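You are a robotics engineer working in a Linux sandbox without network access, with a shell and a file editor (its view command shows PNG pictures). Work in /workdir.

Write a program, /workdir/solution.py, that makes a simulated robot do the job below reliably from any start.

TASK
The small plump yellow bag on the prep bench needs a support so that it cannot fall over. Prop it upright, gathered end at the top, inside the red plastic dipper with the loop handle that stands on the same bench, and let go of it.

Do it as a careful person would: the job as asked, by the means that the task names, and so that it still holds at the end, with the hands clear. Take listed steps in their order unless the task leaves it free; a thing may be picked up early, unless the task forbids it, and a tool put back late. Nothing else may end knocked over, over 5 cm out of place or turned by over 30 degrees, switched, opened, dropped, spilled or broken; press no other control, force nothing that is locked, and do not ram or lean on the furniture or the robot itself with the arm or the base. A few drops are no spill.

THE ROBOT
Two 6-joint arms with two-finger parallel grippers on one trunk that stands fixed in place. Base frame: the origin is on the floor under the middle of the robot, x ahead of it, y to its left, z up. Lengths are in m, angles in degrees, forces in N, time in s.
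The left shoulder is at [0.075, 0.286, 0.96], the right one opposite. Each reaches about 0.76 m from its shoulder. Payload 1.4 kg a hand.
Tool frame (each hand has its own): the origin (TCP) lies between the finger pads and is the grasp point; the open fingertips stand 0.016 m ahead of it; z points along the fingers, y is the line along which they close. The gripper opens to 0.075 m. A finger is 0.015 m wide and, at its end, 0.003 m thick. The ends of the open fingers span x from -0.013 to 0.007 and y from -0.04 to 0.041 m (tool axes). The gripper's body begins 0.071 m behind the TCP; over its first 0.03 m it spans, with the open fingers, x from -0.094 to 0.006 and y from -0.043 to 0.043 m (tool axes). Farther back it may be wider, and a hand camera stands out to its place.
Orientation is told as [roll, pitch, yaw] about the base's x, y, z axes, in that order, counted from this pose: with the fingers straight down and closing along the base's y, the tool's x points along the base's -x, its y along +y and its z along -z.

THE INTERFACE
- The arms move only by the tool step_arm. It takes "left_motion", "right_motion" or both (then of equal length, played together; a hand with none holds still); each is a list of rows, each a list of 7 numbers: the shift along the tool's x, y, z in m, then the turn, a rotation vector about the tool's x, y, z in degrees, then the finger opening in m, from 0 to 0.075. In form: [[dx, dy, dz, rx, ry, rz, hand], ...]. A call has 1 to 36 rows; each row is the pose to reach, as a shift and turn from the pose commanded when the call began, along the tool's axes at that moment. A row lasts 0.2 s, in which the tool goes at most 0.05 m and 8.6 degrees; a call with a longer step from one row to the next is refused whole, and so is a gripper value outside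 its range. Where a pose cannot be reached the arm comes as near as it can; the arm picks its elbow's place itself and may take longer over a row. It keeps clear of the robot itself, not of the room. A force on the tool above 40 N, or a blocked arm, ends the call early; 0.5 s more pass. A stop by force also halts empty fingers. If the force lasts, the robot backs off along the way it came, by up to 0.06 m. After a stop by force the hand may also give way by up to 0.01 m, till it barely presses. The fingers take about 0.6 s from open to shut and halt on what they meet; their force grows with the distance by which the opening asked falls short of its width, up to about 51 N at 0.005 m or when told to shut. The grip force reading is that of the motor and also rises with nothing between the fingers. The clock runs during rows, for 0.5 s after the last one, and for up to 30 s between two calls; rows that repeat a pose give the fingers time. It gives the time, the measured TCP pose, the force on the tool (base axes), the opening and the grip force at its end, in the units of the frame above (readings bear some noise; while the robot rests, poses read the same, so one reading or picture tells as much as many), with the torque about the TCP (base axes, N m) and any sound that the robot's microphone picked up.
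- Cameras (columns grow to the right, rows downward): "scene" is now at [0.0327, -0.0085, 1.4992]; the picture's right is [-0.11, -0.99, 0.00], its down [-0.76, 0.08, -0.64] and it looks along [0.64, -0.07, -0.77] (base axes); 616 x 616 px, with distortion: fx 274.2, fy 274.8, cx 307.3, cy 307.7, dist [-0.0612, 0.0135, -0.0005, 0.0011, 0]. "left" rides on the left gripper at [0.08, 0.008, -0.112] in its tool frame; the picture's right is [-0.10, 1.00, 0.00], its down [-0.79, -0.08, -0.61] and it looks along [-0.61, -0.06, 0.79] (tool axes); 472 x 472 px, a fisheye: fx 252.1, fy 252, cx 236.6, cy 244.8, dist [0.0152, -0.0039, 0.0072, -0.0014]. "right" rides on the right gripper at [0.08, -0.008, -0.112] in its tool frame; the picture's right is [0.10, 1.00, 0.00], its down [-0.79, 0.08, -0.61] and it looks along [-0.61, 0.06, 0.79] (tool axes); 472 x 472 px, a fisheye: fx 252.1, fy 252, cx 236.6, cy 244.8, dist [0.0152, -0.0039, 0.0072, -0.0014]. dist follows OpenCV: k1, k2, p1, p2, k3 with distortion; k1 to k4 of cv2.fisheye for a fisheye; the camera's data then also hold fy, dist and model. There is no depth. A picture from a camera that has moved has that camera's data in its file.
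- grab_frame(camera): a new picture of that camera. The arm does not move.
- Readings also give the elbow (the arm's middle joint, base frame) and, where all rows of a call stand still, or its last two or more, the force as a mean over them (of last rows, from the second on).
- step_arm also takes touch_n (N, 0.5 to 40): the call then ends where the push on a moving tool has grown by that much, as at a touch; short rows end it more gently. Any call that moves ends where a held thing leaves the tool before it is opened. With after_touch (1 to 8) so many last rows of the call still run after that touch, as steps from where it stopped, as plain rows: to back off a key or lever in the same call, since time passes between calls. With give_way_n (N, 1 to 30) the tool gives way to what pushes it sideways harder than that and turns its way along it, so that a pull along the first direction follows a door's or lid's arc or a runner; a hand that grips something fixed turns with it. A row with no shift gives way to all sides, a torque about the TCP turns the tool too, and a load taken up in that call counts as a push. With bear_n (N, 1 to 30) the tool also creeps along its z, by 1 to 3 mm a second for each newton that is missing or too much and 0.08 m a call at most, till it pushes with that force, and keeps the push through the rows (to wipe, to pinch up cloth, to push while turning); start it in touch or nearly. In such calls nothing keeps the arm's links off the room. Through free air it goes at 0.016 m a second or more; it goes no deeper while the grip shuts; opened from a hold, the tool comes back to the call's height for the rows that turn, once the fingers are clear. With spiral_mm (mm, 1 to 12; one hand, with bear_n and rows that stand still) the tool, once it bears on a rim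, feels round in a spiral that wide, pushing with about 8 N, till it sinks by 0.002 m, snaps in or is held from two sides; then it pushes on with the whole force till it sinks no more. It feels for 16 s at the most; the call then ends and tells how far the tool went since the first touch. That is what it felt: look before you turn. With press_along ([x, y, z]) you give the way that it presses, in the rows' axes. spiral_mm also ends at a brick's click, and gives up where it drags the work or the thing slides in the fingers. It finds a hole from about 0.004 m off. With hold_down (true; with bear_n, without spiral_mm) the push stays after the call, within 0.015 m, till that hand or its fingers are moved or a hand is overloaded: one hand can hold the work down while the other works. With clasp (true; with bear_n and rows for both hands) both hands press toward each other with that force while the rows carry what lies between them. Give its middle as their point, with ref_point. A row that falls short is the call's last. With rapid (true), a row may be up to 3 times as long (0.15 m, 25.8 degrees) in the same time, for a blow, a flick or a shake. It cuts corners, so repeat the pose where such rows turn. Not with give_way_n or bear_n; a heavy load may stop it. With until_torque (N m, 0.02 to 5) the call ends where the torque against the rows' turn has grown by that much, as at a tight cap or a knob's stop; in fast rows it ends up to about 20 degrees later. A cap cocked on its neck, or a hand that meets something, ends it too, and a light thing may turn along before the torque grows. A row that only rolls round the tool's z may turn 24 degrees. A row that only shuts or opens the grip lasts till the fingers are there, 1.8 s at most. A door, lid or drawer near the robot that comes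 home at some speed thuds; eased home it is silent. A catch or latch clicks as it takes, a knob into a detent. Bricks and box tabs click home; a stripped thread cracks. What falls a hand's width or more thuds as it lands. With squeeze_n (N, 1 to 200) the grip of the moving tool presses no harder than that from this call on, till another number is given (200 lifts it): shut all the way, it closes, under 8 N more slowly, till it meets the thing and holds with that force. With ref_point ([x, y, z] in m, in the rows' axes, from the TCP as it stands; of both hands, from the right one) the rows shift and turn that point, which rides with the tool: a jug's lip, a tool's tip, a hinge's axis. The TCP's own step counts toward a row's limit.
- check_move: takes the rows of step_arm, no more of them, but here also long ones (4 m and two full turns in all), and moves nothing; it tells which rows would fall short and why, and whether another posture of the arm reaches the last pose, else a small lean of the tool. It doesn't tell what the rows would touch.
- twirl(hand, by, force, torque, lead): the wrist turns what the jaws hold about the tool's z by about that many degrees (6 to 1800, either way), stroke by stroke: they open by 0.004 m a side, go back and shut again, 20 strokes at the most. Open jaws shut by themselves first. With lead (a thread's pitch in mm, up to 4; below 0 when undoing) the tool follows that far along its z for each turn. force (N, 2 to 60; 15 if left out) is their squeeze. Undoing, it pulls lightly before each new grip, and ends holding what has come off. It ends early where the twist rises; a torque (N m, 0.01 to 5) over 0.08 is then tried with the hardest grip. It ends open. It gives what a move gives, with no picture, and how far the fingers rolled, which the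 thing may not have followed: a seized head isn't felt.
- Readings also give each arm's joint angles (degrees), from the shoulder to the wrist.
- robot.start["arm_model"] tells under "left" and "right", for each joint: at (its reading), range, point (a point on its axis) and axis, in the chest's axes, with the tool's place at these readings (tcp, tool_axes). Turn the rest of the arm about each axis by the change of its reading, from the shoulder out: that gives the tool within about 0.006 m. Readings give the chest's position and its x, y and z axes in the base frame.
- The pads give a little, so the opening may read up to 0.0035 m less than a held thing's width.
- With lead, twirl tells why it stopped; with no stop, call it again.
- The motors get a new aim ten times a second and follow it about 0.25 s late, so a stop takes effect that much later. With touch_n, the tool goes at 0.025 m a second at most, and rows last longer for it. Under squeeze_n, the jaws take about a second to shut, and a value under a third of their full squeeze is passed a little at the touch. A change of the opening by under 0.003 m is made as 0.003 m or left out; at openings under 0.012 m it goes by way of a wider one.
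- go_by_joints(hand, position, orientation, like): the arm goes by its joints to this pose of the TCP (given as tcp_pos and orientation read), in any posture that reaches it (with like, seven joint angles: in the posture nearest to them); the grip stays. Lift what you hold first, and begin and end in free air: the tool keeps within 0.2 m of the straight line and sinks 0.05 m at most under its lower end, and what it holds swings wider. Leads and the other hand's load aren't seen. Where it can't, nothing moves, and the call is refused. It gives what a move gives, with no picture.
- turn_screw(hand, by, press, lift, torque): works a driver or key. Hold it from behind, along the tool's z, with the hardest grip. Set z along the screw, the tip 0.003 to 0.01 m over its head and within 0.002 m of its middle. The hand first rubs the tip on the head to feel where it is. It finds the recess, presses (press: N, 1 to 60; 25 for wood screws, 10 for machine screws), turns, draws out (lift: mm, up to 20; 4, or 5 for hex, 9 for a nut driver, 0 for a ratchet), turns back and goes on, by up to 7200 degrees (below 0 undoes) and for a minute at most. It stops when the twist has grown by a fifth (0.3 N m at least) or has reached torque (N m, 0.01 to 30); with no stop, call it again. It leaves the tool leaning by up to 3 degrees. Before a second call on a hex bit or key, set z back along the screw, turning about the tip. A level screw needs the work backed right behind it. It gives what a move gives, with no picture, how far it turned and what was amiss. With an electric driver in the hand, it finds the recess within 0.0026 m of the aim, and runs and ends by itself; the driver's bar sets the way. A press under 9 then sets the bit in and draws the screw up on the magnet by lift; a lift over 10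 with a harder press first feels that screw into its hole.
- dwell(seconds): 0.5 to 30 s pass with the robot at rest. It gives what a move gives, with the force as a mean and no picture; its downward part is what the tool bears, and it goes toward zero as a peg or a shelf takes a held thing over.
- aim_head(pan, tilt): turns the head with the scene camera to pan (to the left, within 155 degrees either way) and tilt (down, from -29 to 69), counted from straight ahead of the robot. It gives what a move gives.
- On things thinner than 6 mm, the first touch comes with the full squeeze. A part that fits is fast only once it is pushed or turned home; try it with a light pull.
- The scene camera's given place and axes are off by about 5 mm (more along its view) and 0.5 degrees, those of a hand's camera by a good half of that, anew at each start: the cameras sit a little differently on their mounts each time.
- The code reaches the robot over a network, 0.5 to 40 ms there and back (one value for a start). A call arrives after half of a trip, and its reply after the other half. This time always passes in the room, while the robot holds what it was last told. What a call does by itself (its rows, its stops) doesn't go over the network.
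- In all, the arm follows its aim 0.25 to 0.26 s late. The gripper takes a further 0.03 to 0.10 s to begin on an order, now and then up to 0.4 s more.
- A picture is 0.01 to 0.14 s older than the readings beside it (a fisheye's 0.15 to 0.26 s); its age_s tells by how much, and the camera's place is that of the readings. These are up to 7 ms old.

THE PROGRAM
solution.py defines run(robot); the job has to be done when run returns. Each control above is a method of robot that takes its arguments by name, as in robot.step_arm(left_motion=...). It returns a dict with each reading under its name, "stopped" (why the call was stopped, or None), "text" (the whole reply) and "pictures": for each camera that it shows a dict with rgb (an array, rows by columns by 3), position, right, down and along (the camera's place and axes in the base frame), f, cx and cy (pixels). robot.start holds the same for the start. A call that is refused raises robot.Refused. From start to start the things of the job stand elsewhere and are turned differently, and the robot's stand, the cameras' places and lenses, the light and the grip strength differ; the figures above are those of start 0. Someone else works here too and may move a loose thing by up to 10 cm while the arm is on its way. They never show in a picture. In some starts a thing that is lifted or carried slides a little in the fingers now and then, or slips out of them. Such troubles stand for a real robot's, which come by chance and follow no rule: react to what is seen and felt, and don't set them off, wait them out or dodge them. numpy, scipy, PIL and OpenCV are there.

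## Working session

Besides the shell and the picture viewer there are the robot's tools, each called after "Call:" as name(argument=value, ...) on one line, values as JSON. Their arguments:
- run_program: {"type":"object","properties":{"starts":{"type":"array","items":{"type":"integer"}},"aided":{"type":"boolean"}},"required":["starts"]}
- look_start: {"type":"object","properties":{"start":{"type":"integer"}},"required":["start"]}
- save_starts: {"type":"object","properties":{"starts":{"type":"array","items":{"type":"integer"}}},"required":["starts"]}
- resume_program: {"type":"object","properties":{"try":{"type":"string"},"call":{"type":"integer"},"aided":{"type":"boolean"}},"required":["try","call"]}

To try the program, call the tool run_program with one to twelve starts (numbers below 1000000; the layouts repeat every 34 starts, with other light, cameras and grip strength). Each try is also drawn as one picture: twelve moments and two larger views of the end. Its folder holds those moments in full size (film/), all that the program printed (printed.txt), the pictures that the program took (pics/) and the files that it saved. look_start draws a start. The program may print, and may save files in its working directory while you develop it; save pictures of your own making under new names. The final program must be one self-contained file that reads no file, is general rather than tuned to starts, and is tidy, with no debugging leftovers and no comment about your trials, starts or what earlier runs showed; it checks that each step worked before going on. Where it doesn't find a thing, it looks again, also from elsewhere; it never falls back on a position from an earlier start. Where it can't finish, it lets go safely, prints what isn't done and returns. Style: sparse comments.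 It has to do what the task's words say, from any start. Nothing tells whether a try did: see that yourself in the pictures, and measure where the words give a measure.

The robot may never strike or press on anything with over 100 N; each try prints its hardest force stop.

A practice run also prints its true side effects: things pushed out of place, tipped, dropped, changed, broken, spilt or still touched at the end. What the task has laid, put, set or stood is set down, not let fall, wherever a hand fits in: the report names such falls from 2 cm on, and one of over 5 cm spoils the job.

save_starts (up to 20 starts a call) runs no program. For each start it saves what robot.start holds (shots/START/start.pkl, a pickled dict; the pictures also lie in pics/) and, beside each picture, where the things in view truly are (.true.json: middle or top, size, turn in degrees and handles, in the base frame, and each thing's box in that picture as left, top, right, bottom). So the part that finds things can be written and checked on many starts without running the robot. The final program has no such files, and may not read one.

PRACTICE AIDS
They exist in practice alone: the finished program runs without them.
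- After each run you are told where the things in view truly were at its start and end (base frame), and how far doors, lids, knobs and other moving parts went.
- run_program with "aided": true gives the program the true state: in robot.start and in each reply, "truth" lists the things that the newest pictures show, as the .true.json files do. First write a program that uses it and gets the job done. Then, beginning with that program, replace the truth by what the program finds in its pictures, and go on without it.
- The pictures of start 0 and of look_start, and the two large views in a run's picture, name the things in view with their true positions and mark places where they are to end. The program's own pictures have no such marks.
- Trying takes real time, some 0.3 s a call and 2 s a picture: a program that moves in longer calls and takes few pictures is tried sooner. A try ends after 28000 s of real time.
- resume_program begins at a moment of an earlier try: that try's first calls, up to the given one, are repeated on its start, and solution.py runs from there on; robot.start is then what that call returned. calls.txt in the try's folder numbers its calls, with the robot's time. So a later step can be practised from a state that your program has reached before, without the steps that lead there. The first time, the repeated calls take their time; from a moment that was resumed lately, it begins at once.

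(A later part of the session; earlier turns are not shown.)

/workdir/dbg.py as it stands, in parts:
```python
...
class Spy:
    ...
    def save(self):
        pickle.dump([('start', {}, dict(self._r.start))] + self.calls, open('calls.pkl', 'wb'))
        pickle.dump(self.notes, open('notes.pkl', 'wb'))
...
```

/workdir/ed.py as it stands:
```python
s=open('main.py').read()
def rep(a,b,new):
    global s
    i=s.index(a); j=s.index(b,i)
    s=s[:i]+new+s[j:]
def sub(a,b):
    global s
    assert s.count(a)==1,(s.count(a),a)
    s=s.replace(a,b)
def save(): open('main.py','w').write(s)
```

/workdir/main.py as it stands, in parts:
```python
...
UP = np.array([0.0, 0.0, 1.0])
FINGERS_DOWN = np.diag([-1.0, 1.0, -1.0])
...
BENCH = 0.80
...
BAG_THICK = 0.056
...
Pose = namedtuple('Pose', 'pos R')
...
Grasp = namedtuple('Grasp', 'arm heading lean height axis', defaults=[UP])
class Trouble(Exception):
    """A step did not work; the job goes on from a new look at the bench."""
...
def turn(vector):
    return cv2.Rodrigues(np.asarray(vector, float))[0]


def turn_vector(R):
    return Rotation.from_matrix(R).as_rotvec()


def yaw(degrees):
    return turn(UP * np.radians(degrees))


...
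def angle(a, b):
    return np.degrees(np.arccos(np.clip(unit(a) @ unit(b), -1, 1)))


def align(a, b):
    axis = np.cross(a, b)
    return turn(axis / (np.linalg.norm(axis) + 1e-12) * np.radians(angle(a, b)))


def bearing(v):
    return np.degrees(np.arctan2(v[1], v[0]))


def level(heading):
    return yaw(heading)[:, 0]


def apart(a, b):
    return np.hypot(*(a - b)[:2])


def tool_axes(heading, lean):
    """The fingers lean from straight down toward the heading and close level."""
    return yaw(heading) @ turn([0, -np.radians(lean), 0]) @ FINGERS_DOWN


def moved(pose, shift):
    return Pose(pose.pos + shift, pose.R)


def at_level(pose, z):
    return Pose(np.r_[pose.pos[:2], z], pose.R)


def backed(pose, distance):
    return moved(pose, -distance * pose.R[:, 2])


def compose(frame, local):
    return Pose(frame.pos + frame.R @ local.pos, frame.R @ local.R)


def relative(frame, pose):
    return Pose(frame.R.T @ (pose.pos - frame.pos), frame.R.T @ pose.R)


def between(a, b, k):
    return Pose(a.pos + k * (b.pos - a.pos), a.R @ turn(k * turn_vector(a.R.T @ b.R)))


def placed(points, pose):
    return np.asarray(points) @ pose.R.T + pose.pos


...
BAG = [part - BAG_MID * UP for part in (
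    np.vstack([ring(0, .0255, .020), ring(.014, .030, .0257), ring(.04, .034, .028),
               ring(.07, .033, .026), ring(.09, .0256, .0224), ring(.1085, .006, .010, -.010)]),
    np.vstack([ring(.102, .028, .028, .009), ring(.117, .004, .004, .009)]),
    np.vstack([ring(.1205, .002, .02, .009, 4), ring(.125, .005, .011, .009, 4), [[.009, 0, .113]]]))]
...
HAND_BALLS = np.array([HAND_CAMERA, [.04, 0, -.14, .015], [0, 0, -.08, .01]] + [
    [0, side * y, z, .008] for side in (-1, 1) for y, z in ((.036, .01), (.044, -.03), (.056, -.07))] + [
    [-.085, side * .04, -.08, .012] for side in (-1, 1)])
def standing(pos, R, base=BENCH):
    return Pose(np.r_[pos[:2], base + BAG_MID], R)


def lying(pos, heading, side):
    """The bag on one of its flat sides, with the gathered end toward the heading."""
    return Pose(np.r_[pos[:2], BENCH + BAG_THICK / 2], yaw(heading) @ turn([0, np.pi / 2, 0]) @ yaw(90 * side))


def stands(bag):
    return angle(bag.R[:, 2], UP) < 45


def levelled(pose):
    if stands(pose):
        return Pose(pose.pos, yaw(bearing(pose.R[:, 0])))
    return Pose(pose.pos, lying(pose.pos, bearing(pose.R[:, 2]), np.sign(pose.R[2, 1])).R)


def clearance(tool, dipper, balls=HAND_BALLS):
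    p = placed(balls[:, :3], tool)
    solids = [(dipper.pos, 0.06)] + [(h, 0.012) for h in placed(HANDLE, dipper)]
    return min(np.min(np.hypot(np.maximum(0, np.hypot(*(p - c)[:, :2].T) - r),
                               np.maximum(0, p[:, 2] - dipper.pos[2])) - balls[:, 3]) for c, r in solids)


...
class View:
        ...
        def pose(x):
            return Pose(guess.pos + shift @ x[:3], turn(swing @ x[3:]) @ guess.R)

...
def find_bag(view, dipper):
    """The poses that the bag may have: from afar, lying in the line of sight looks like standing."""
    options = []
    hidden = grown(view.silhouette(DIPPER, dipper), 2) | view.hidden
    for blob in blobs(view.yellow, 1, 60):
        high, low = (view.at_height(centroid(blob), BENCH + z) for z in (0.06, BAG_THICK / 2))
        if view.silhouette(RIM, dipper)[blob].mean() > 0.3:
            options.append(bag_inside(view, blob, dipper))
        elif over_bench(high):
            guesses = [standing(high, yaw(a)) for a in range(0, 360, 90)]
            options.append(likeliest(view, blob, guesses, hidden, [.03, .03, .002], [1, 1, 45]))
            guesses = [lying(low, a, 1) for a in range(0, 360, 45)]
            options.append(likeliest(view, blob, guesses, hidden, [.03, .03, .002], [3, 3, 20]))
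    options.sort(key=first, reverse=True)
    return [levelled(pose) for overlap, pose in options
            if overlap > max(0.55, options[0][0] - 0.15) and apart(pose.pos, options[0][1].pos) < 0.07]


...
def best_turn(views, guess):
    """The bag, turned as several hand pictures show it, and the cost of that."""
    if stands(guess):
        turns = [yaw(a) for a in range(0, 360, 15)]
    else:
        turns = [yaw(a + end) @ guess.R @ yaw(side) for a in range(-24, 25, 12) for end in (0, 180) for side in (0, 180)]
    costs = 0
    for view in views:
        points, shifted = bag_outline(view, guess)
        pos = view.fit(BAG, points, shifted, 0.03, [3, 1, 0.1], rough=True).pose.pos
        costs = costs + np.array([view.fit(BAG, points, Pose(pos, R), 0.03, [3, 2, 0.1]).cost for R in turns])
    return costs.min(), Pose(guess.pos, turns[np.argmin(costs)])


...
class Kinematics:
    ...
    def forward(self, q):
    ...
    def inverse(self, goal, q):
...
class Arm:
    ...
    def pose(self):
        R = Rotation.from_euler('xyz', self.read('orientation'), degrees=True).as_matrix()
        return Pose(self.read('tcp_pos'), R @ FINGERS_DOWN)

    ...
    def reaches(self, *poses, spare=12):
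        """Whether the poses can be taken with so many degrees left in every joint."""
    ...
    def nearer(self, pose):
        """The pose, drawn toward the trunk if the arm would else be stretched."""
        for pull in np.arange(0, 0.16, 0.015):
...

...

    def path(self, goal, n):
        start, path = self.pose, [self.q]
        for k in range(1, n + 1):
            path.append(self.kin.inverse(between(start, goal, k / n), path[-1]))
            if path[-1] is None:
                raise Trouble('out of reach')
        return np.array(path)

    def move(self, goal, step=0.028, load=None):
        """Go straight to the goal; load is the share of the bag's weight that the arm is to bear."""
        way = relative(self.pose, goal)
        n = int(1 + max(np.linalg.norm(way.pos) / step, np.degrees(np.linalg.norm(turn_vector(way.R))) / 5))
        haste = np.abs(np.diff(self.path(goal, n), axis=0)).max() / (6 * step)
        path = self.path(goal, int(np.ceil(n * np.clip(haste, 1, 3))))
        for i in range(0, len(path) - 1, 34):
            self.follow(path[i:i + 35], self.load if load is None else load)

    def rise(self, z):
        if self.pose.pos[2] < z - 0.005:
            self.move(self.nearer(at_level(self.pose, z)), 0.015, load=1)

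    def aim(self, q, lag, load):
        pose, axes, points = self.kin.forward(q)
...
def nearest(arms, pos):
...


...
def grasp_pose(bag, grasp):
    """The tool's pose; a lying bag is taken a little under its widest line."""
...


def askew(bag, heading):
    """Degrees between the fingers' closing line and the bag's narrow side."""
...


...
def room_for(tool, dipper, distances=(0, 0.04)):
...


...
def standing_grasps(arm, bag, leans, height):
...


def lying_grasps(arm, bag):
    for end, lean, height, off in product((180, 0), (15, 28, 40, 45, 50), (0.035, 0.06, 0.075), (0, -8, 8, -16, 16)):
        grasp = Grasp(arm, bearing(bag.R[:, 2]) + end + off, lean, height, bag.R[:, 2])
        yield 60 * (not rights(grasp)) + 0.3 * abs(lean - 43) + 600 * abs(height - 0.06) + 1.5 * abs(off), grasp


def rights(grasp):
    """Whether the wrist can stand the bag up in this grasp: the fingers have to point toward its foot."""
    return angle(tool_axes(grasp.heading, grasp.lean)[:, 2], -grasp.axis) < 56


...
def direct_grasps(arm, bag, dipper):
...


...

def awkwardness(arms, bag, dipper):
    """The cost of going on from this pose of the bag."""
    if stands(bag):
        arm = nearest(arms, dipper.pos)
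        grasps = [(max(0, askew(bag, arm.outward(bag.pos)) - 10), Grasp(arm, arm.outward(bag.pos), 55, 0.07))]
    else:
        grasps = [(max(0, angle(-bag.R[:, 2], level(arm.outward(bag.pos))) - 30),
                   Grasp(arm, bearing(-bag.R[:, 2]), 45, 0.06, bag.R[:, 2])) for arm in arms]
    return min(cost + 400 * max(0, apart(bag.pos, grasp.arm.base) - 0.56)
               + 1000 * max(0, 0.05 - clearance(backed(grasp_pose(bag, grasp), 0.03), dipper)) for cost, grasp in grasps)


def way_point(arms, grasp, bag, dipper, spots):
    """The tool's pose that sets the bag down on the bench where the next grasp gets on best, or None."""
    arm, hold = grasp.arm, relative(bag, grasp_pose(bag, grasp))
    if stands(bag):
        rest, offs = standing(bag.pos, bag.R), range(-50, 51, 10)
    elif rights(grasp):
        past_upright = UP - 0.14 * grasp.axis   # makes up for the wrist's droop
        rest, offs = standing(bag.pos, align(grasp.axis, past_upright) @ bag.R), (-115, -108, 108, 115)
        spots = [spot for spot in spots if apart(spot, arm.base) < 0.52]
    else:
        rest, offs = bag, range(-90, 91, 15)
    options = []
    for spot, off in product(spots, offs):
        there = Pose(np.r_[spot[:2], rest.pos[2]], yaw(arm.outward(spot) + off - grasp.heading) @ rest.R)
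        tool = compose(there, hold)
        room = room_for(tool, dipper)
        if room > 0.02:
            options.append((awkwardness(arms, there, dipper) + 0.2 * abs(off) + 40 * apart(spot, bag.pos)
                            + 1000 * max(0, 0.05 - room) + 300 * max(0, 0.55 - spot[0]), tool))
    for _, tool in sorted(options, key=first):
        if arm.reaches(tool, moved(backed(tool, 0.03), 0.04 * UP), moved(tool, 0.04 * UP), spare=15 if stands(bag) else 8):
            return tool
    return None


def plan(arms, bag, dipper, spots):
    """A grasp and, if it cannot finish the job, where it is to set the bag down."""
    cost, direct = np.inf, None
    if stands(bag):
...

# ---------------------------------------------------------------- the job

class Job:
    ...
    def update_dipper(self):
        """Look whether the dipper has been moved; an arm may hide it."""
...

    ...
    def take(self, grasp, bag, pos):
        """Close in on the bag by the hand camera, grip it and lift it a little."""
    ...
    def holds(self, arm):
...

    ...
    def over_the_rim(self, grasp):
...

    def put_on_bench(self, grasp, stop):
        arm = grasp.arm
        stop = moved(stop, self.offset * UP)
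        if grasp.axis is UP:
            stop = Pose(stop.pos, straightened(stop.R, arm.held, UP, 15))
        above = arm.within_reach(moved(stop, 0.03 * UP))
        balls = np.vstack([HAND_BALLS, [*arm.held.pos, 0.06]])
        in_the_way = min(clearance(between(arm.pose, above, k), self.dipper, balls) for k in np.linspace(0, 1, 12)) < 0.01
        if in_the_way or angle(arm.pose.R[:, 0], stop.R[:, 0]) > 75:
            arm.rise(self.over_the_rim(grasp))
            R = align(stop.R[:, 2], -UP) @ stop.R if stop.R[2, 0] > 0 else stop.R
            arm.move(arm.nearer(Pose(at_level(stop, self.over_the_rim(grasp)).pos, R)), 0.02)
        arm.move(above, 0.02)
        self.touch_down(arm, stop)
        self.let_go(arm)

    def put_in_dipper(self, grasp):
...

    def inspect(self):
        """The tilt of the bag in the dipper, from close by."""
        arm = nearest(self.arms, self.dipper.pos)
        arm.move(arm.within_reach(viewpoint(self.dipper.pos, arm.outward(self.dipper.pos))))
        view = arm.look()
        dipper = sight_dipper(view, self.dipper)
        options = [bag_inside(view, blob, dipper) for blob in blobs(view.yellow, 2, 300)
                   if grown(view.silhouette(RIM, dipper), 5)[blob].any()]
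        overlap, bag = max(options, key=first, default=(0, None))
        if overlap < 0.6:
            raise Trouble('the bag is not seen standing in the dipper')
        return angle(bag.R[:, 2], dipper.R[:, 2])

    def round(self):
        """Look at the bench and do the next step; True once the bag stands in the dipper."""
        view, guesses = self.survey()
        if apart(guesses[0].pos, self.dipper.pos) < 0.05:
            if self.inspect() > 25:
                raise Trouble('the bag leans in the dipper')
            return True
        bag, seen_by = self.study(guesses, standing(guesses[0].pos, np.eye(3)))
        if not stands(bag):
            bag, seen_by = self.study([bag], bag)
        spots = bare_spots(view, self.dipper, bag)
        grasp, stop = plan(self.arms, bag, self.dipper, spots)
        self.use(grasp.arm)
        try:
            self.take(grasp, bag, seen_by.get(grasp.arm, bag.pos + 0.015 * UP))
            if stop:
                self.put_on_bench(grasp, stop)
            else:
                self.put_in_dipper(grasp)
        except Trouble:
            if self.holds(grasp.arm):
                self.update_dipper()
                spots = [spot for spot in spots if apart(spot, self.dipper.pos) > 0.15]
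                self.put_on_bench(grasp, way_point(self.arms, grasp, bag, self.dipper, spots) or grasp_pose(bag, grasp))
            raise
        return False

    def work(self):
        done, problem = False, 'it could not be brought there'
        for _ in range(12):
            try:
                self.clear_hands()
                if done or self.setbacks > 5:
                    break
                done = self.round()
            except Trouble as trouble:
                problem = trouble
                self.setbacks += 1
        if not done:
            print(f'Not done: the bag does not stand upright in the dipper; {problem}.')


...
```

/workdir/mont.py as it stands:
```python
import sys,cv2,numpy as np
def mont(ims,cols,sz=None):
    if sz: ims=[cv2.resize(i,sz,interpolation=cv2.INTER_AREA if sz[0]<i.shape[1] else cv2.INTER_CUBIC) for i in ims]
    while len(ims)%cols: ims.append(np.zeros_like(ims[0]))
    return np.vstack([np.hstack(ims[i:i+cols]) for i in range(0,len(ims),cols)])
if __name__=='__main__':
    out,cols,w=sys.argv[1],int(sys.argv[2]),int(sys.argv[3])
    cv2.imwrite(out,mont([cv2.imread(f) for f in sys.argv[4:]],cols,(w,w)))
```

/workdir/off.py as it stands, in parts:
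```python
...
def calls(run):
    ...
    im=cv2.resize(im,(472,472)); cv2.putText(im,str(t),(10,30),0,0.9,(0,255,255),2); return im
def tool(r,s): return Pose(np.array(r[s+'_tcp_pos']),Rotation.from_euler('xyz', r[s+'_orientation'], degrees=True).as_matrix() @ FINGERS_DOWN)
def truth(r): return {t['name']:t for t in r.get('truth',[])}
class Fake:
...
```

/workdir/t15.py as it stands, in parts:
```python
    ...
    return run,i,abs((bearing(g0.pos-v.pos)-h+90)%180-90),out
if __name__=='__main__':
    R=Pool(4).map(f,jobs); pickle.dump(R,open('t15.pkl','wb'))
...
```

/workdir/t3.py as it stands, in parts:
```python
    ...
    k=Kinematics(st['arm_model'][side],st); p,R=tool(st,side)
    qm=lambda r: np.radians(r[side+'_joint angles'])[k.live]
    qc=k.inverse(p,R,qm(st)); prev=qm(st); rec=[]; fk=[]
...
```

```bash
cd /workdir && cat > t16.py <<'EOF'
from off import *
C=calls('032_start9')
def desc(t): return f"{(t.pos*1000).round()} h{bearing(t.R[:,1])-90:.0f} l{angle(t.R[:,2],-UP)*-np.sign(t.R[2,0]):.0f}"
dip=Pose(np.array([.628,.102,.89]),yaw(120))
for i,side,b,h,g,spot in ((33,1,(.66,.01),-138,(42,45,.075),(.53,-.11)),(163,0,(.54,-.14),90,(278,50,.06),(.53,.28))):
    job=Job(Fake(C[0][2])); job.state.update(C[i][2]); arm=job.arms[side]
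    bag=lying(np.array(b),h,1); grasp=Grasp(arm,*g,bag.R[:,2])
    stop=way_point(job.arms,grasp,bag,dip,[np.r_[spot,.8]]); print('stop',desc(stop))
    R=align(stop.R[:,2],-UP)@stop.R
    for z in (1.0,0.97,0.94):
      try:
        hi=arm.nearer(Pose(np.r_[stop.pos[:2],z],R)); print(' hi',desc(hi),np.degrees(arm.kin.inverse(hi,arm.kin.at)).round(), 'now',np.degrees(arm.q).round())
        arm.path(hi,30); print('  ok')
      except Trouble as e: print('  ',z,e)
    print(np.degrees(arm.kin.inverse(stop,arm.kin.at)).round())
    for z in (1.0,.96):
      for lean in (45,25,0,-25,-50):
        q=arm.kin.inverse(Pose(np.r_[stop.pos[:2],z],tool_axes(bearing(stop.R[:,1])-90,lean)),arm.kin.at); print('   ',z,lean,q is not None and np.degrees(q).round())
EOF
python t16.py
```

```text
stop [ 530. -110.  875.] h-93 l-53
   1.0 out of reach
 hi [ 447. -143.  970.] h-93 l-0 [ 16.  29.  70.  81.  90. 109.] now [26. 50. 36. 52. 85. -6.]
  ok
 hi [ 474. -132.  940.] h-93 l-0 [ 17.  37.  65.  78.  90. 110.] now [26. 50. 36. 52. 85. -6.]
  ok
[  4.  51.  79.  41.  38. 101.]
    1.0 45 False
    1.0 25 False
    1.0 0 False
    1.0 -25 False
    1.0 -50 [  4.  43.  62.  66.  41. 101.]
    0.96 45 False
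    0.96 25 False
    0.96 0 False
    0.96 -25 [ 10.  47.  51.  76.  66. 104.]
    0.96 -50 [  4.  44.  70.  58.  41. 101.]
stop [531. 282. 860.] h-120 l-49
 hi [ 381.  288. 1000.] h-116 l-0 [  10.    8.   92.   80.   90. -106.] now [ 36.  58.  32.  51.  56. -33.]
  ok
 hi [471. 285. 970.] h-116 l-0 [   8.   28.   72.   80.   90. -108.] now [ 36.  58.  32.  51.  56. -33.]
  ok
 hi [516. 283. 940.] h-116 l-0 [   7.   40.   60.   80.   90. -109.] now [ 36.  58.  32.  51.  56. -33.]
  ok
[  21.   40.  101.   22.  136. -103.]
    1.0 45 False
    1.0 25 False
    1.0 0 False
    1.0 -25 [  15.   35.   61.   77.  114. -106.]
    1.0 -50 [  21.   32.   80.   58.  139. -103.]
    0.96 45 False
    0.96 25 False
    0.96 0 False
    0.96 -25 [  15.   35.   71.   67.  114. -106.]
    0.96 -50 [  21.   34.   86.   50.  139. -103.]
```

```bash
cd /workdir && cat > e3.py <<'EOF'
from ed import *
rep("def lying(pos, heading, side):", "def stands(", '''def lying(pos, heading):
    """The bag on its side, with the gathered end toward the heading."""
    return Pose(np.r_[pos[:2], BENCH + BAG_THICK / 2], yaw(heading) @ turn([0, np.pi / 2, 0]) @ yaw(90))


''')
rep("def levelled(pose):", "def clearance(", '''def levelled(pose):
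    axis = pose.R[:, 2]
    return Pose(pose.pos, align(axis, UP if stands(pose) else level(bearing(axis))) @ pose.R)


''')
sub("lying(low, a, 1)", "lying(low, a)")
sub("        turns = [yaw(a + end) @ guess.R @ yaw(side) for a in range(-24, 25, 12) for end in (0, 180) for side in (0, 180)]\n",
    "        turns = [yaw(a + end) @ guess.R @ yaw(roll)\n                 for a, end, roll in product(range(-24, 25, 12), (0, 180), range(0, 360, 45))]\n")
rep("    def path(self, goal, n):", "    def rise(", '''    def path(self, goal, n):
        """Joint angles along the straight way or, where that is beyond the joints, evenly spaced ones."""
        start, path = self.pose, [self.q]
        while len(path) <= n and path[-1] is not None:
            path.append(self.kin.inverse(between(start, goal, len(path) / n), path[-1]))
        if path[-1] is not None:
            return np.array(path)
        end = self.kin.inverse(goal, self.kin.at)
        if end is None:
            raise Trouble('out of reach')
        return np.linspace(path[0], end, 1 + max(n, int(np.degrees(np.abs(end - path[0]).sum()) / 6)))

    def move(self, goal, step=0.028, load=None):
        """Go to the goal; load is the share of the bag's weight that the arm is to bear."""
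        way = relative(self.pose, goal)
        n = int(1 + max(np.linalg.norm(way.pos) / step, np.degrees(np.linalg.norm(turn_vector(way.R))) / 5))
        haste = np.abs(np.diff(self.path(goal, n), axis=0)).max() / (6 * step)
        path = self.path(goal, int(np.ceil(n * np.clip(haste, 1, 3))))
        for i in range(0, len(path) - 1, 34):
            self.follow(path[i:i + 35], self.load if load is None else load)

''')
rep("            arm.rise(self.over_the_rim(grasp))\n            R = align", "        arm.move(above, 0.02)", '''            high = self.over_the_rim(grasp) + 0.03
            arm.rise(high)
            arm.move(arm.nearer(at_level(stop, high)), 0.02)
''')
rep("        try:\n            self.take(grasp", "    def work(", '''        try:
            self.take(grasp, bag, seen_by.get(grasp.arm, bag.pos + 0.015 * UP))
            self.carry(grasp, stop)
        except Trouble:
            if self.holds(grasp.arm):
                self.put_back(grasp, bag, spots)
            raise
        return False

''')
sub('''    def inspect(self):''', '''    def carry(self, grasp, stop):
        if stop:
            self.put_on_bench(grasp, stop)
            return
        try:
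            self.put_in_dipper(grasp)
        except Trouble:
            if not self.holds(grasp.arm):
                raise
            self.put_in_dipper(grasp)

    def put_back(self, grasp, bag, spots):
        """Set the bag down where it was taken or, if the dipper is too near there, on a bare spot."""
        self.update_dipper()
        back = grasp_pose(bag, grasp)
        if room_for(back, self.dipper) < 0.01:
            spots = [spot for spot in spots if apart(spot, self.dipper.pos) > 0.15]
            back = way_point(self.arms, grasp, bag, self.dipper, spots) or back
        self.put_on_bench(grasp, back)

    def inspect(self):''')
save()
EOF
python e3.py && cat main.py dbg.py > solution.py && cat > t17.py <<'EOF'
# kinematic dry run of the bench transfers for random lying bags
from off import *
import main
from multiprocessing import Pool
C=calls('032_start9'); start=C[0][2]
def put(arm,pose):
    q=arm.kin.inverse(pose,arm.kin.at); setq(arm,q)
def setq(arm,q):
    p=arm.kin.forward(q)[0]; st=arm.job.state; s=arm.side
    st[s+'_tcp_pos']=p.pos; st[s+'_orientation']=Rotation.from_matrix(p.R@FINGERS_DOWN).as_euler('xyz',degrees=True)
    a=np.zeros(7); a[arm.kin.joints]=np.degrees(q); st[s+'_joint angles']=a
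def one(seed):
    rng=np.random.default_rng(seed); job=Job(Fake(start))
    dip=Pose(np.r_[rng.uniform(.52,.64),rng.uniform(.03,.2),.89],yaw(rng.uniform(0,360))); job.dipper=dip
    while 1:
        bag=lying(np.r_[rng.uniform(.5,.69),rng.uniform(-.25,.15)],rng.uniform(0,360))
        if clearance(bag,dip,np.array([[0,0,z,.026] for z in (-.02,.01,.04)]))>0: break
    grid=[np.array([x,y,BENCH]) for x in np.arange(0.525,0.66,0.025) for y in np.arange(-0.35,0.36,0.03)]
    spots=[p for p in grid if clearance(Pose(p,np.eye(3)),dip,np.array([[0,0,0,.035]]))>.05]
    log=f'{seed} {bag.pos[:2].round(2)} h{bearing(bag.R[:,2]):.0f} d{dip.pos[:2].round(2)}'
    for step in range(4):
        try: grasp,stop=plan(job.arms,bag,dip,spots)
        except Trouble as e: return log+' FAIL '+str(e)
        if not stop: return log+' direct'
        arm=grasp.arm; t=grasp_pose(bag,grasp); arm.held=relative(t,bag); put(arm,moved(t,.03*UP)); rec=[]
        def follow(path,load):
            rec.extend(arm.kin.forward(q)[0] for q in path); setq(arm,path[-1])
        arm.follow=follow; job.touch_down=lambda *a:0; job.let_go=lambda *a:0; job.offset=rng.uniform(-.005,.02)
        try: job.put_on_bench(grasp,stop)
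        except Trouble as e: return log+' FAIL route '+str(e)
        pts=np.vstack([np.c_[placed(np.vstack(BAG),arm.held),np.zeros(len(np.vstack(BAG)))],HAND_BALLS])
        rec=[moved(p,-job.offset*UP) for p in rec]
        hi=[p for p in rec if apart(p.pos,t.pos)>.06]
        cl=min([clearance(p,dip,pts) for p in hi]+[1]); low=min((placed(pts[:,:3],p)[:,2]-pts[:,3]).min() for p in rec)-BENCH
        st=max(np.linalg.norm(a.pos-b.pos) for a,b in zip(rec,rec[1:])); ro=max(np.degrees(np.linalg.norm(turn_vector(a.R.T@b.R))) for a,b in zip(rec,rec[1:]))
        log+=f' | {"S" if stands(bag) else "R" if rights(grasp) else "L"}{arm.side[0]} cl{cl*1000:.0f} low{low*1000:.0f} x{min(p.pos[0] for p in rec):.2f}-{max(p.pos[0] for p in rec):.2f} st{st*1000:.0f} ro{ro:.1f}'
        bag=levelled(compose(stop,arm.held)); bag=standing(bag.pos,bag.R) if stands(bag) else at_level(bag,BENCH+.028)
    return log+' FAIL loops'
if __name__=='__main__':
    for l in Pool(4).map(one,range(48)): print(l)
EOF
OMP_NUM_THREADS=1 python t17.py
```

```text
0 [ 0.66 -0.24] h-97 d[0.6  0.08] FAIL no hand can take the bag where it is
1 [ 0.68 -0.13] h152 d[0.58 0.19] | Rr cl187 low14 x0.52-0.67 st19 ro3.9 direct
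2 [ 0.54 -0.23] h99 d[0.55 0.08] FAIL no hand can take the bag where it is
3 [ 0.61 -0.21] h156 d[0.53 0.07] | Rr cl77 low23 x0.53-0.60 st19 ro4.0 direct
4 [ 0.52 -0.01] h136 d[0.63 0.12] | Rl cl63 low15 x0.51-0.55 st19 ro4.9 direct
5 [ 0.55 -0.23] h138 d[0.62 0.17] | Rr cl173 low25 x0.52-0.55 st19 ro4.0 direct
6 [ 0.63 -0.12] h-115 d[0.58 0.09] | Rr cl88 low28 x0.51-0.62 st19 ro5.0 direct
7 [ 0.54 -0.13] h-46 d[0.6  0.18] | Ll cl1000 low30 x0.53-0.55 st7 ro4.8 | Rr cl1000 low14 x0.50-0.53 st20 ro4.8 direct
8 [0.65 0.1 ] h141 d[0.56 0.2 ] FAIL no hand can take the bag where it is
9 [ 0.58 -0.06] h23 d[0.62 0.08] | Lr cl29 low30 x0.53-0.57 st4 ro4.1 | Rl cl27 low14 x0.48-0.57 st19 ro2.6 direct
10 [ 0.53 -0.04] h49 d[0.63 0.07] | Lr cl93 low18 x0.52-0.53 st5 ro3.7 | Rl cl59 low14 x0.48-0.55 st20 ro4.6 direct
11 [ 0.51 -0.19] h-26 d[0.54 0.11] | Lr cl1000 low30 x0.51-0.53 st0 ro4.3 | Lr cl1000 low30 x0.53-0.53 st2 ro0.0 | Lr cl1000 low11 x0.53-0.53 st19 ro0.0 | Lr cl1000 low19 x0.53-0.53 st11 ro0.0 FAIL loops
12 [ 0.53 -0.11] h83 d[0.55 0.19] FAIL no hand can take the bag where it is
13 [ 0.55 -0.22] h-19 d[0.62 0.18] | Lr cl129 low20 x0.39-0.56 st18 ro4.9 | Rl cl48 low28 x0.52-0.55 st19 ro4.5 direct
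14 [ 0.6  -0.16] h-126 d[0.62 0.09] | Rr cl48 low11 x0.52-0.59 st19 ro5.0 direct
15 [ 0.51 -0.02] h53 d[0.6  0.17] | Lr cl1000 low17 x0.51-0.52 st2 ro3.0 FAIL no hand can take the bag where it is
16 [ 0.57 -0.  ] h8 d[0.59 0.1 ] | Ll cl48 low13 x0.49-0.55 st19 ro5.0 FAIL no hand can take the bag where it is
17 [ 0.57 -0.16] h139 d[0.62 0.06] | Rr cl88 low24 x0.53-0.56 st19 ro3.3 direct
18 [ 0.62 -0.02] h171 d[0.57 0.15] FAIL no hand can take the bag where it is
19 [ 0.51 -0.13] h-101 d[0.57 0.19] | Rr cl181 low15 x0.48-0.52 st19 ro4.9 direct
20 [ 0.6  -0.09] h26 d[0.55 0.11] | Lr cl56 low30 x0.56-0.61 st3 ro4.0 | Ll cl1000 low10 x0.56-0.56 st20 ro1.1 | Ll cl1000 low18 x0.56-0.56 st12 ro0.0 | Ll cl1000 low24 x0.56-0.56 st6 ro0.0 FAIL loops
21 [0.52 0.  ] h-7 d[0.61 0.13] | Ll cl72 low24 x0.49-0.53 st20 ro3.4 FAIL no hand can take the bag where it is
22 [ 0.62 -0.07] h-4 d[0.56 0.06] | Lr cl53 low14 x0.56-0.65 st7 ro2.4 | Lr cl1000 low14 x0.55-0.55 st5 ro2.7 | Lr cl1000 low30 x0.55-0.55 st2 ro4.0 | Ll cl1000 low21 x0.55-0.55 st9 ro1.3 FAIL loops
23 [0.52 0.01] h-53 d[0.6  0.14] | Ll cl1000 low30 x0.54-0.54 st8 ro0.8 | Ll cl59 low30 x0.53-0.55 st8 ro2.3 | Ll cl1000 low17 x0.55-0.55 st13 ro0.0 | Ll cl1000 low23 x0.55-0.55 st7 ro0.0 FAIL loops
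24 [ 0.6  -0.02] h-155 d[0.56 0.1 ] | Rr cl83 low13 x0.52-0.59 st19 ro3.8 direct
25 [ 0.57 -0.25] h70 d[0.54 0.03] | Lr cl1000 low10 x0.57-0.58 st6 ro2.5 | Lr cl1000 low15 x0.58-0.58 st11 ro1.6 | Lr cl1000 low30 x0.57-0.58 st1 ro4.0 FAIL no hand can take the bag where it is
26 [ 0.62 -0.18] h-160 d[0.58 0.07] | Rr cl69 low28 x0.52-0.61 st19 ro4.6 direct
27 [ 0.5  -0.17] h106 d[0.6  0.08] | Rl cl57 low11 x0.46-0.55 st20 ro4.9 direct
28 [ 0.51 -0.23] h119 d[0.62 0.18] | Rr cl144 low13 x0.46-0.52 st19 ro3.5 direct
29 [ 0.55 -0.2 ] h7 d[0.53 0.12] | Lr cl1000 low25 x0.53-0.56 st2 ro4.7 | Lr cl1000 low25 x0.53-0.53 st5 ro0.0 | Lr cl1000 low30 x0.53-0.53 st4 ro0.0 | Lr cl1000 low29 x0.53-0.53 st1 ro0.0 FAIL loops
30 [ 0.56 -0.21] h144 d[0.55 0.1 ] | Rr cl94 low20 x0.52-0.55 st19 ro4.0 direct
31 [ 0.51 -0.18] h-8 d[0.63 0.04] | Lr cl67 low27 x0.52-0.55 st5 ro4.2 | Lr cl1000 low20 x0.55-0.55 st3 ro2.7 | Lr cl1000 low10 x0.55-0.55 st7 ro2.7 FAIL no hand can take the bag where it is
32 [0.56 0.02] h-10 d[0.54 0.13] | Ll cl63 low11 x0.51-0.57 st18 ro4.7 | Ll cl1000 low18 x0.55-0.55 st6 ro4.0 | Ll cl1000 low14 x0.55-0.56 st8 ro4.0 | Ll cl1000 low24 x0.56-0.56 st6 ro0.0 FAIL loops
33 [ 0.55 -0.01] h129 d[0.57 0.13] | Rl cl25 low16 x0.54-0.56 st19 ro4.3 direct
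34 [ 0.62 -0.06] h-76 d[0.52 0.18] FAIL no hand can take the bag where it is
35 [ 0.68 -0.21] h0 d[0.56 0.11] | Lr cl174 low24 x0.53-0.69 st9 ro4.8 | Lr cl1000 low12 x0.53-0.53 st18 ro0.0 | Lr cl1000 low15 x0.53-0.53 st15 ro0.0 | Lr cl1000 low12 x0.53-0.53 st18 ro0.0 FAIL loops
36 [ 0.53 -0.12] h147 d[0.54 0.1 ] | Rl cl51 low19 x0.51-0.55 st19 ro4.9 direct
37 [ 0.63 -0.12] h162 d[0.6  0.14] | Rr cl146 low10 x0.52-0.62 st19 ro3.9 direct
38 [ 0.66 -0.05] h158 d[0.58 0.07] FAIL no hand can take the bag where it is
39 [ 0.56 -0.02] h-75 d[0.58 0.12] FAIL no hand can take the bag where it is
40 [0.51 0.03] h-28 d[0.61 0.15] | Ll cl53 low23 x0.52-0.55 st9 ro3.8 | Ll cl1000 low27 x0.55-0.55 st3 ro0.0 | Ll cl1000 low20 x0.55-0.55 st10 ro0.0 | Ll cl1000 low17 x0.55-0.55 st13 ro0.0 FAIL loops
41 [ 0.6  -0.01] h122 d[0.63 0.16] | Rl cl44 low19 x0.53-0.59 st19 ro4.6 direct
42 [ 0.63 -0.21] h-9 d[0.61 0.1 ] | Lr cl88 low16 x0.52-0.64 st8 ro4.7 | Rl cl51 low15 x0.50-0.55 st19 ro4.5 direct
43 [ 0.64 -0.14] h151 d[0.6  0.04] | Rr cl74 low24 x0.53-0.63 st19 ro3.3 direct
44 [ 0.68 -0.19] h-51 d[0.53 0.07] | Lr cl85 low30 x0.57-0.67 st15 ro4.4 FAIL no hand can take the bag where it is
45 [ 0.65 -0.05] h-79 d[0.59 0.12] FAIL no hand can take the bag where it is
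46 [ 0.65 -0.23] h-97 d[0.63 0.04] FAIL no hand can take the bag where it is
47 [0.53 0.05] h-75 d[0.61 0.16] | Rr cl117 low21 x0.48-0.54 st19 ro2.9 direct
```

```bash
cd /workdir && cat > t18.py <<'EOF'
from off import *
C=calls('032_start9'); job=Job(Fake(C[0][2])); arm=job.arms[1]
for lean in (-10,0,15,28,40,50,56):
    row=[]
    for r in (.45,.48,.51,.54,.57,.60,.63,.66,.69):
        pos=np.r_[(arm.base+r*level(15))[:2],.824]
        ok=[o for o in range(0,181,5) if arm.reaches(t:=Pose(pos,tool_axes(15+o,lean)),moved(t,.03*UP),backed(t,.1),spare=12)]
        row.append(f'{r}:{ok[0]}-{ok[-1]}' if ok else f'{r}:-')
    print(lean,row)
EOF
python t18.py
```

```text
-10 ['0.45:100-110', '0.48:110-110', '0.51:-', '0.54:-', '0.57:-', '0.6:-', '0.63:-', '0.66:-', '0.69:-']
0 ['0.45:110-110', '0.48:-', '0.51:-', '0.54:-', '0.57:-', '0.6:-', '0.63:-', '0.66:-', '0.69:-']
15 ['0.45:0-80', '0.48:0-65', '0.51:0-40', '0.54:-', '0.57:-', '0.6:-', '0.63:-', '0.66:-', '0.69:-']
28 ['0.45:0-80', '0.48:0-70', '0.51:0-65', '0.54:0-55', '0.57:0-45', '0.6:-', '0.63:-', '0.66:-', '0.69:-']
40 ['0.45:0-75', '0.48:0-75', '0.51:0-70', '0.54:0-65', '0.57:0-60', '0.6:0-45', '0.63:0-25', '0.66:-', '0.69:-']
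50 ['0.45:0-75', '0.48:0-70', '0.51:0-70', '0.54:0-65', '0.57:0-65', '0.6:0-55', '0.63:0-45', '0.66:0-30', '0.69:-']
56 ['0.45:0-70', '0.48:0-70', '0.51:0-70', '0.54:0-65', '0.57:0-65', '0.6:0-60', '0.63:0-50', '0.66:0-40', '0.69:0-25']
```

```bash
cd /workdir && cat > e4.py <<'EOF'
from ed import *
rep("def lying_grasps(arm, bag):", "def rights(", '''def lying_grasps(arm, bag, end, off):
    for lean, height in product((28, 40, 45, 50), (0.035, 0.06, 0.075)):
        yield (0.3 * abs(lean - 43) + 600 * abs(height - 0.06) + 1.5 * abs(off),
               Grasp(arm, bearing(bag.R[:, 2]) + end + off, lean, height, bag.R[:, 2]))


''')
rep("def awkwardness(arms, bag, dipper):", "# ---------------------------------------------------------------- the job", '''def awkwardness(arms, bag, dipper):
    """The cost of going on from this pose of the bag."""
    def cost(arm):
        outward, reach, axis = arm.outward(bag.pos), apart(bag.pos, arm.base), bag.R[:, 2]
        if stands(bag):
            strain, grasp = max(0, askew(bag, outward) - 10), Grasp(arm, outward, 55, 0.07)
        else:
            strain = 200 + 3 * max(0, angle(-axis, level(outward)) + 150 * reach - 125)
            grasp = Grasp(arm, bearing(-axis), 45, 0.06, axis)
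        room = clearance(backed(grasp_pose(bag, grasp), 0.03), dipper)
        return strain + 400 * max(0, reach - 0.56) + 1000 * max(0, 0.05 - room)

    return cost(nearest(arms, dipper.pos)) if stands(bag) else min(map(cost, arms))


def resting_poses(grasp, bag, spots):
    """The ways to set the bag down, each with the hand's turn out of the arm's plane."""
    arm = grasp.arm
    if stands(bag):
        ways = [(standing(bag.pos, bag.R), range(-50, 51, 10), 0.8)]
    else:
        ways = [(bag, (-76, -68, -55, -35, 0, 35, 55, 68, 76), 0.6)]
        if rights(grasp):
            past_upright = UP - 0.14 * grasp.axis   # makes up for the wrist's droop
            ways.append((standing(bag.pos, align(grasp.axis, past_upright) @ bag.R), (-115, -108, 108, 115), 0.52))
    for rest, offs, reach in ways:
        for spot, off in product(spots, offs):
            if apart(spot, arm.base) < reach:
                yield Pose(np.r_[spot[:2], rest.pos[2]], yaw(arm.outward(spot) + off - grasp.heading) @ rest.R), off


def way_point(arms, grasp, bag, dipper, spots):
    """The tool's pose that sets the bag down on the bench where the next grasp gets on best, with its cost."""
    hold = relative(bag, grasp_pose(bag, grasp))
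    options = []
    for there, off in resting_poses(grasp, bag, spots):
        tool = compose(there, hold)
        room = room_for(tool, dipper)
        if room > 0.02:
            options.append((awkwardness(arms, there, dipper) + 0.2 * abs(off) + 40 * apart(there.pos, bag.pos)
                            + 1000 * max(0, 0.05 - room) + 300 * max(0, 0.55 - there.pos[0]), tool))
    for cost, tool in sorted(options, key=first):
        if grasp.arm.reaches(tool, moved(backed(tool, 0.03), 0.04 * UP), moved(tool, 0.04 * UP),
                             spare=15 if stands(bag) else 8):
            return cost, tool
    return np.inf, None


def plan(arms, bag, dipper, spots):
    """A grasp and, if it cannot finish the job, where it is to set the bag down."""
    direct = None
    if stands(bag):
        cost, direct = easiest([o for arm in arms for o in direct_grasps(arm, bag, dipper)], bag, dipper)
        if cost <= 40:
            return direct, None
        families = [standing_grasps(arm, bag, (50, 58, 66), lambda lean: 0.066) for arm in arms]
    else:
        families = [lying_grasps(arm, bag, end, off) for arm, end, off in product(arms, (0, 180), (0, -14, 14))]
    options = []
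    for cost, grasp in (easiest(family, bag, dipper) for family in families):
        if grasp:
            further, stop = way_point(arms, grasp, bag, dipper, spots)
            options.append((cost + further, grasp, stop))
    _, grasp, stop = min(options, key=first, default=(0, None, None))
    if not stop and not direct:
        raise Trouble('no hand can take the bag where it is')
    return (grasp, stop) if stop else (direct, None)


''')
sub("way_point(self.arms, grasp, bag, self.dipper, spots) or back", "way_point(self.arms, grasp, bag, self.dipper, spots)[1] or back")
save()
EOF
python e4.py && cat main.py dbg.py > solution.py && sed -i 's/"R" if rights(grasp) else "L"/"R" if stands(compose(stop,arm.held)) else "L"/' t17.py && time OMP_NUM_THREADS=1 python t17.py | sed 's/ st[0-9]* ro[0-9.]*//g; s/no hand can take the bag where it is//'
```

```text
0 [ 0.66 -0.24] h-97 d[0.6  0.08] FAIL 
1 [ 0.68 -0.13] h152 d[0.58 0.19] | Rr cl187 low14 x0.52-0.67 direct
2 [ 0.54 -0.23] h99 d[0.55 0.08] FAIL 
3 [ 0.61 -0.21] h156 d[0.53 0.07] | Rr cl77 low23 x0.53-0.60 direct
4 [ 0.52 -0.01] h136 d[0.63 0.12] | Rl cl63 low15 x0.51-0.55 direct
5 [ 0.55 -0.23] h138 d[0.62 0.17] | Rr cl173 low25 x0.52-0.55 direct
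6 [ 0.63 -0.12] h-115 d[0.58 0.09] | Rr cl88 low28 x0.51-0.62 direct
7 [ 0.54 -0.13] h-46 d[0.6  0.18] | Lr cl118 low30 x0.43-0.55 | Rl cl48 low14 x0.50-0.55 direct
8 [0.65 0.1 ] h141 d[0.56 0.2 ] FAIL 
9 [ 0.58 -0.06] h23 d[0.62 0.08] | Lr cl29 low30 x0.53-0.57 | Rl cl69 low14 x0.46-0.55 direct
10 [ 0.53 -0.04] h49 d[0.63 0.07] | Lr cl99 low18 x0.52-0.53 | Rl cl55 low14 x0.50-0.55 direct
11 [ 0.51 -0.19] h-26 d[0.54 0.11] | Lr cl38 low30 x0.42-0.52 | Rl cl43 low28 x0.51-0.55 direct
12 [ 0.53 -0.11] h83 d[0.55 0.19] | Ll cl69 low18 x0.52-0.54 | Ll cl1000 low30 x0.52-0.52 | Rr cl166 low13 x0.45-0.52 direct
13 [ 0.55 -0.22] h-19 d[0.62 0.18] | Lr cl112 low20 x0.46-0.56 | Rl cl54 low28 x0.52-0.55 direct
14 [ 0.6  -0.16] h-126 d[0.62 0.09] | Rr cl48 low11 x0.52-0.59 direct
15 [ 0.51 -0.02] h53 d[0.6  0.17] | Lr cl1000 low17 x0.51-0.52 | Ll cl1000 low26 x0.52-0.52 | Rr cl162 low24 x0.50-0.54 direct
16 [ 0.57 -0.  ] h8 d[0.59 0.1 ] | Lr cl82 low13 x0.42-0.55 | Rl cl53 low14 x0.50-0.55 direct
17 [ 0.57 -0.16] h139 d[0.62 0.06] | Rl cl59 low24 x0.52-0.56 direct
18 [ 0.62 -0.02] h171 d[0.57 0.15] | Rr cl121 low28 x0.52-0.61 direct
19 [ 0.51 -0.13] h-101 d[0.57 0.19] | Rr cl181 low15 x0.48-0.52 direct
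20 [ 0.6  -0.09] h26 d[0.55 0.11] | Lr cl58 low30 x0.52-0.61 | Rl cl41 low10 x0.50-0.55 direct
21 [0.52 0.  ] h-7 d[0.61 0.13] | Lr cl88 low24 x0.41-0.53 | Rl cl48 low28 x0.49-0.55 direct
22 [ 0.62 -0.07] h-4 d[0.56 0.06] | Lr cl46 low14 x0.52-0.63 | Rl cl53 low14 x0.48-0.55 direct
23 [0.52 0.01] h-53 d[0.6  0.14] | Ll cl55 low30 x0.53-0.53 | Rr cl163 low28 x0.46-0.53 direct
24 [ 0.6  -0.02] h-155 d[0.56 0.1 ] | Rr cl83 low13 x0.52-0.59 direct
25 [ 0.57 -0.25] h70 d[0.54 0.03] | Lr cl49 low10 x0.52-0.57 | Ll cl56 low15 x0.50-0.56 | Rl cl1000 low28 x0.52-0.55 direct
26 [ 0.62 -0.18] h-160 d[0.58 0.07] | Rr cl69 low28 x0.52-0.61 direct
27 [ 0.5  -0.17] h106 d[0.6  0.08] | Rl cl57 low11 x0.46-0.55 direct
28 [ 0.51 -0.23] h119 d[0.62 0.18] | Rl cl58 low13 x0.46-0.55 direct
29 [ 0.55 -0.2 ] h7 d[0.53 0.12] | Lr cl1000 low25 x0.52-0.56 | Rl cl42 low25 x0.49-0.55 direct
30 [ 0.56 -0.21] h144 d[0.55 0.1 ] | Rr cl94 low20 x0.52-0.55 direct
31 [ 0.51 -0.18] h-8 d[0.63 0.04] | Lr cl1000 low27 x0.52-0.52 | Rl cl51 low20 x0.49-0.55 direct
32 [0.56 0.02] h-10 d[0.54 0.13] FAIL route out of reach
33 [ 0.55 -0.01] h129 d[0.57 0.13] | Rl cl25 low16 x0.54-0.56 direct
34 [ 0.62 -0.06] h-76 d[0.52 0.18] FAIL 
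35 [ 0.68 -0.21] h0 d[0.56 0.11] | Lr cl126 low24 x0.52-0.69 | Rl cl53 low12 x0.48-0.55 direct
36 [ 0.53 -0.12] h147 d[0.54 0.1 ] | Rl cl51 low19 x0.51-0.55 direct
37 [ 0.63 -0.12] h162 d[0.6  0.14] | Rr cl146 low10 x0.52-0.62 direct
38 [ 0.66 -0.05] h158 d[0.58 0.07] | Lr cl55 low23 x0.57-0.65 | Rr cl1000 low28 x0.53-0.57 direct
39 [ 0.56 -0.02] h-75 d[0.58 0.12] | Lr cl1000 low30 x0.54-0.56 | Rr cl1000 low28 x0.50-0.54 direct
40 [0.51 0.03] h-28 d[0.61 0.15] | Lr cl125 low23 x0.40-0.52 | Rl cl47 low27 x0.50-0.55 direct
41 [ 0.6  -0.01] h122 d[0.63 0.16] | Rl cl44 low19 x0.53-0.59 direct
42 [ 0.63 -0.21] h-9 d[0.61 0.1 ] | Lr cl89 low16 x0.52-0.64 | Rl cl50 low15 x0.50-0.55 direct
43 [ 0.64 -0.14] h151 d[0.6  0.04] | Rr cl74 low24 x0.53-0.63 direct
44 [ 0.68 -0.19] h-51 d[0.53 0.07] | Lr cl89 low30 x0.52-0.67 | Lr cl1000 low27 x0.52-0.56 | Rr cl94 low18 x0.52-0.54 direct
45 [ 0.65 -0.05] h-79 d[0.59 0.12] FAIL 
46 [ 0.65 -0.23] h-97 d[0.63 0.04] FAIL 
47 [0.53 0.05] h-75 d[0.61 0.16] | Lr cl71 low21 x0.54-0.54 | Rr cl1000 low14 x0.50-0.54 direct
real	0m34.336s
user	1m6.649s
sys	0m0.076s
```

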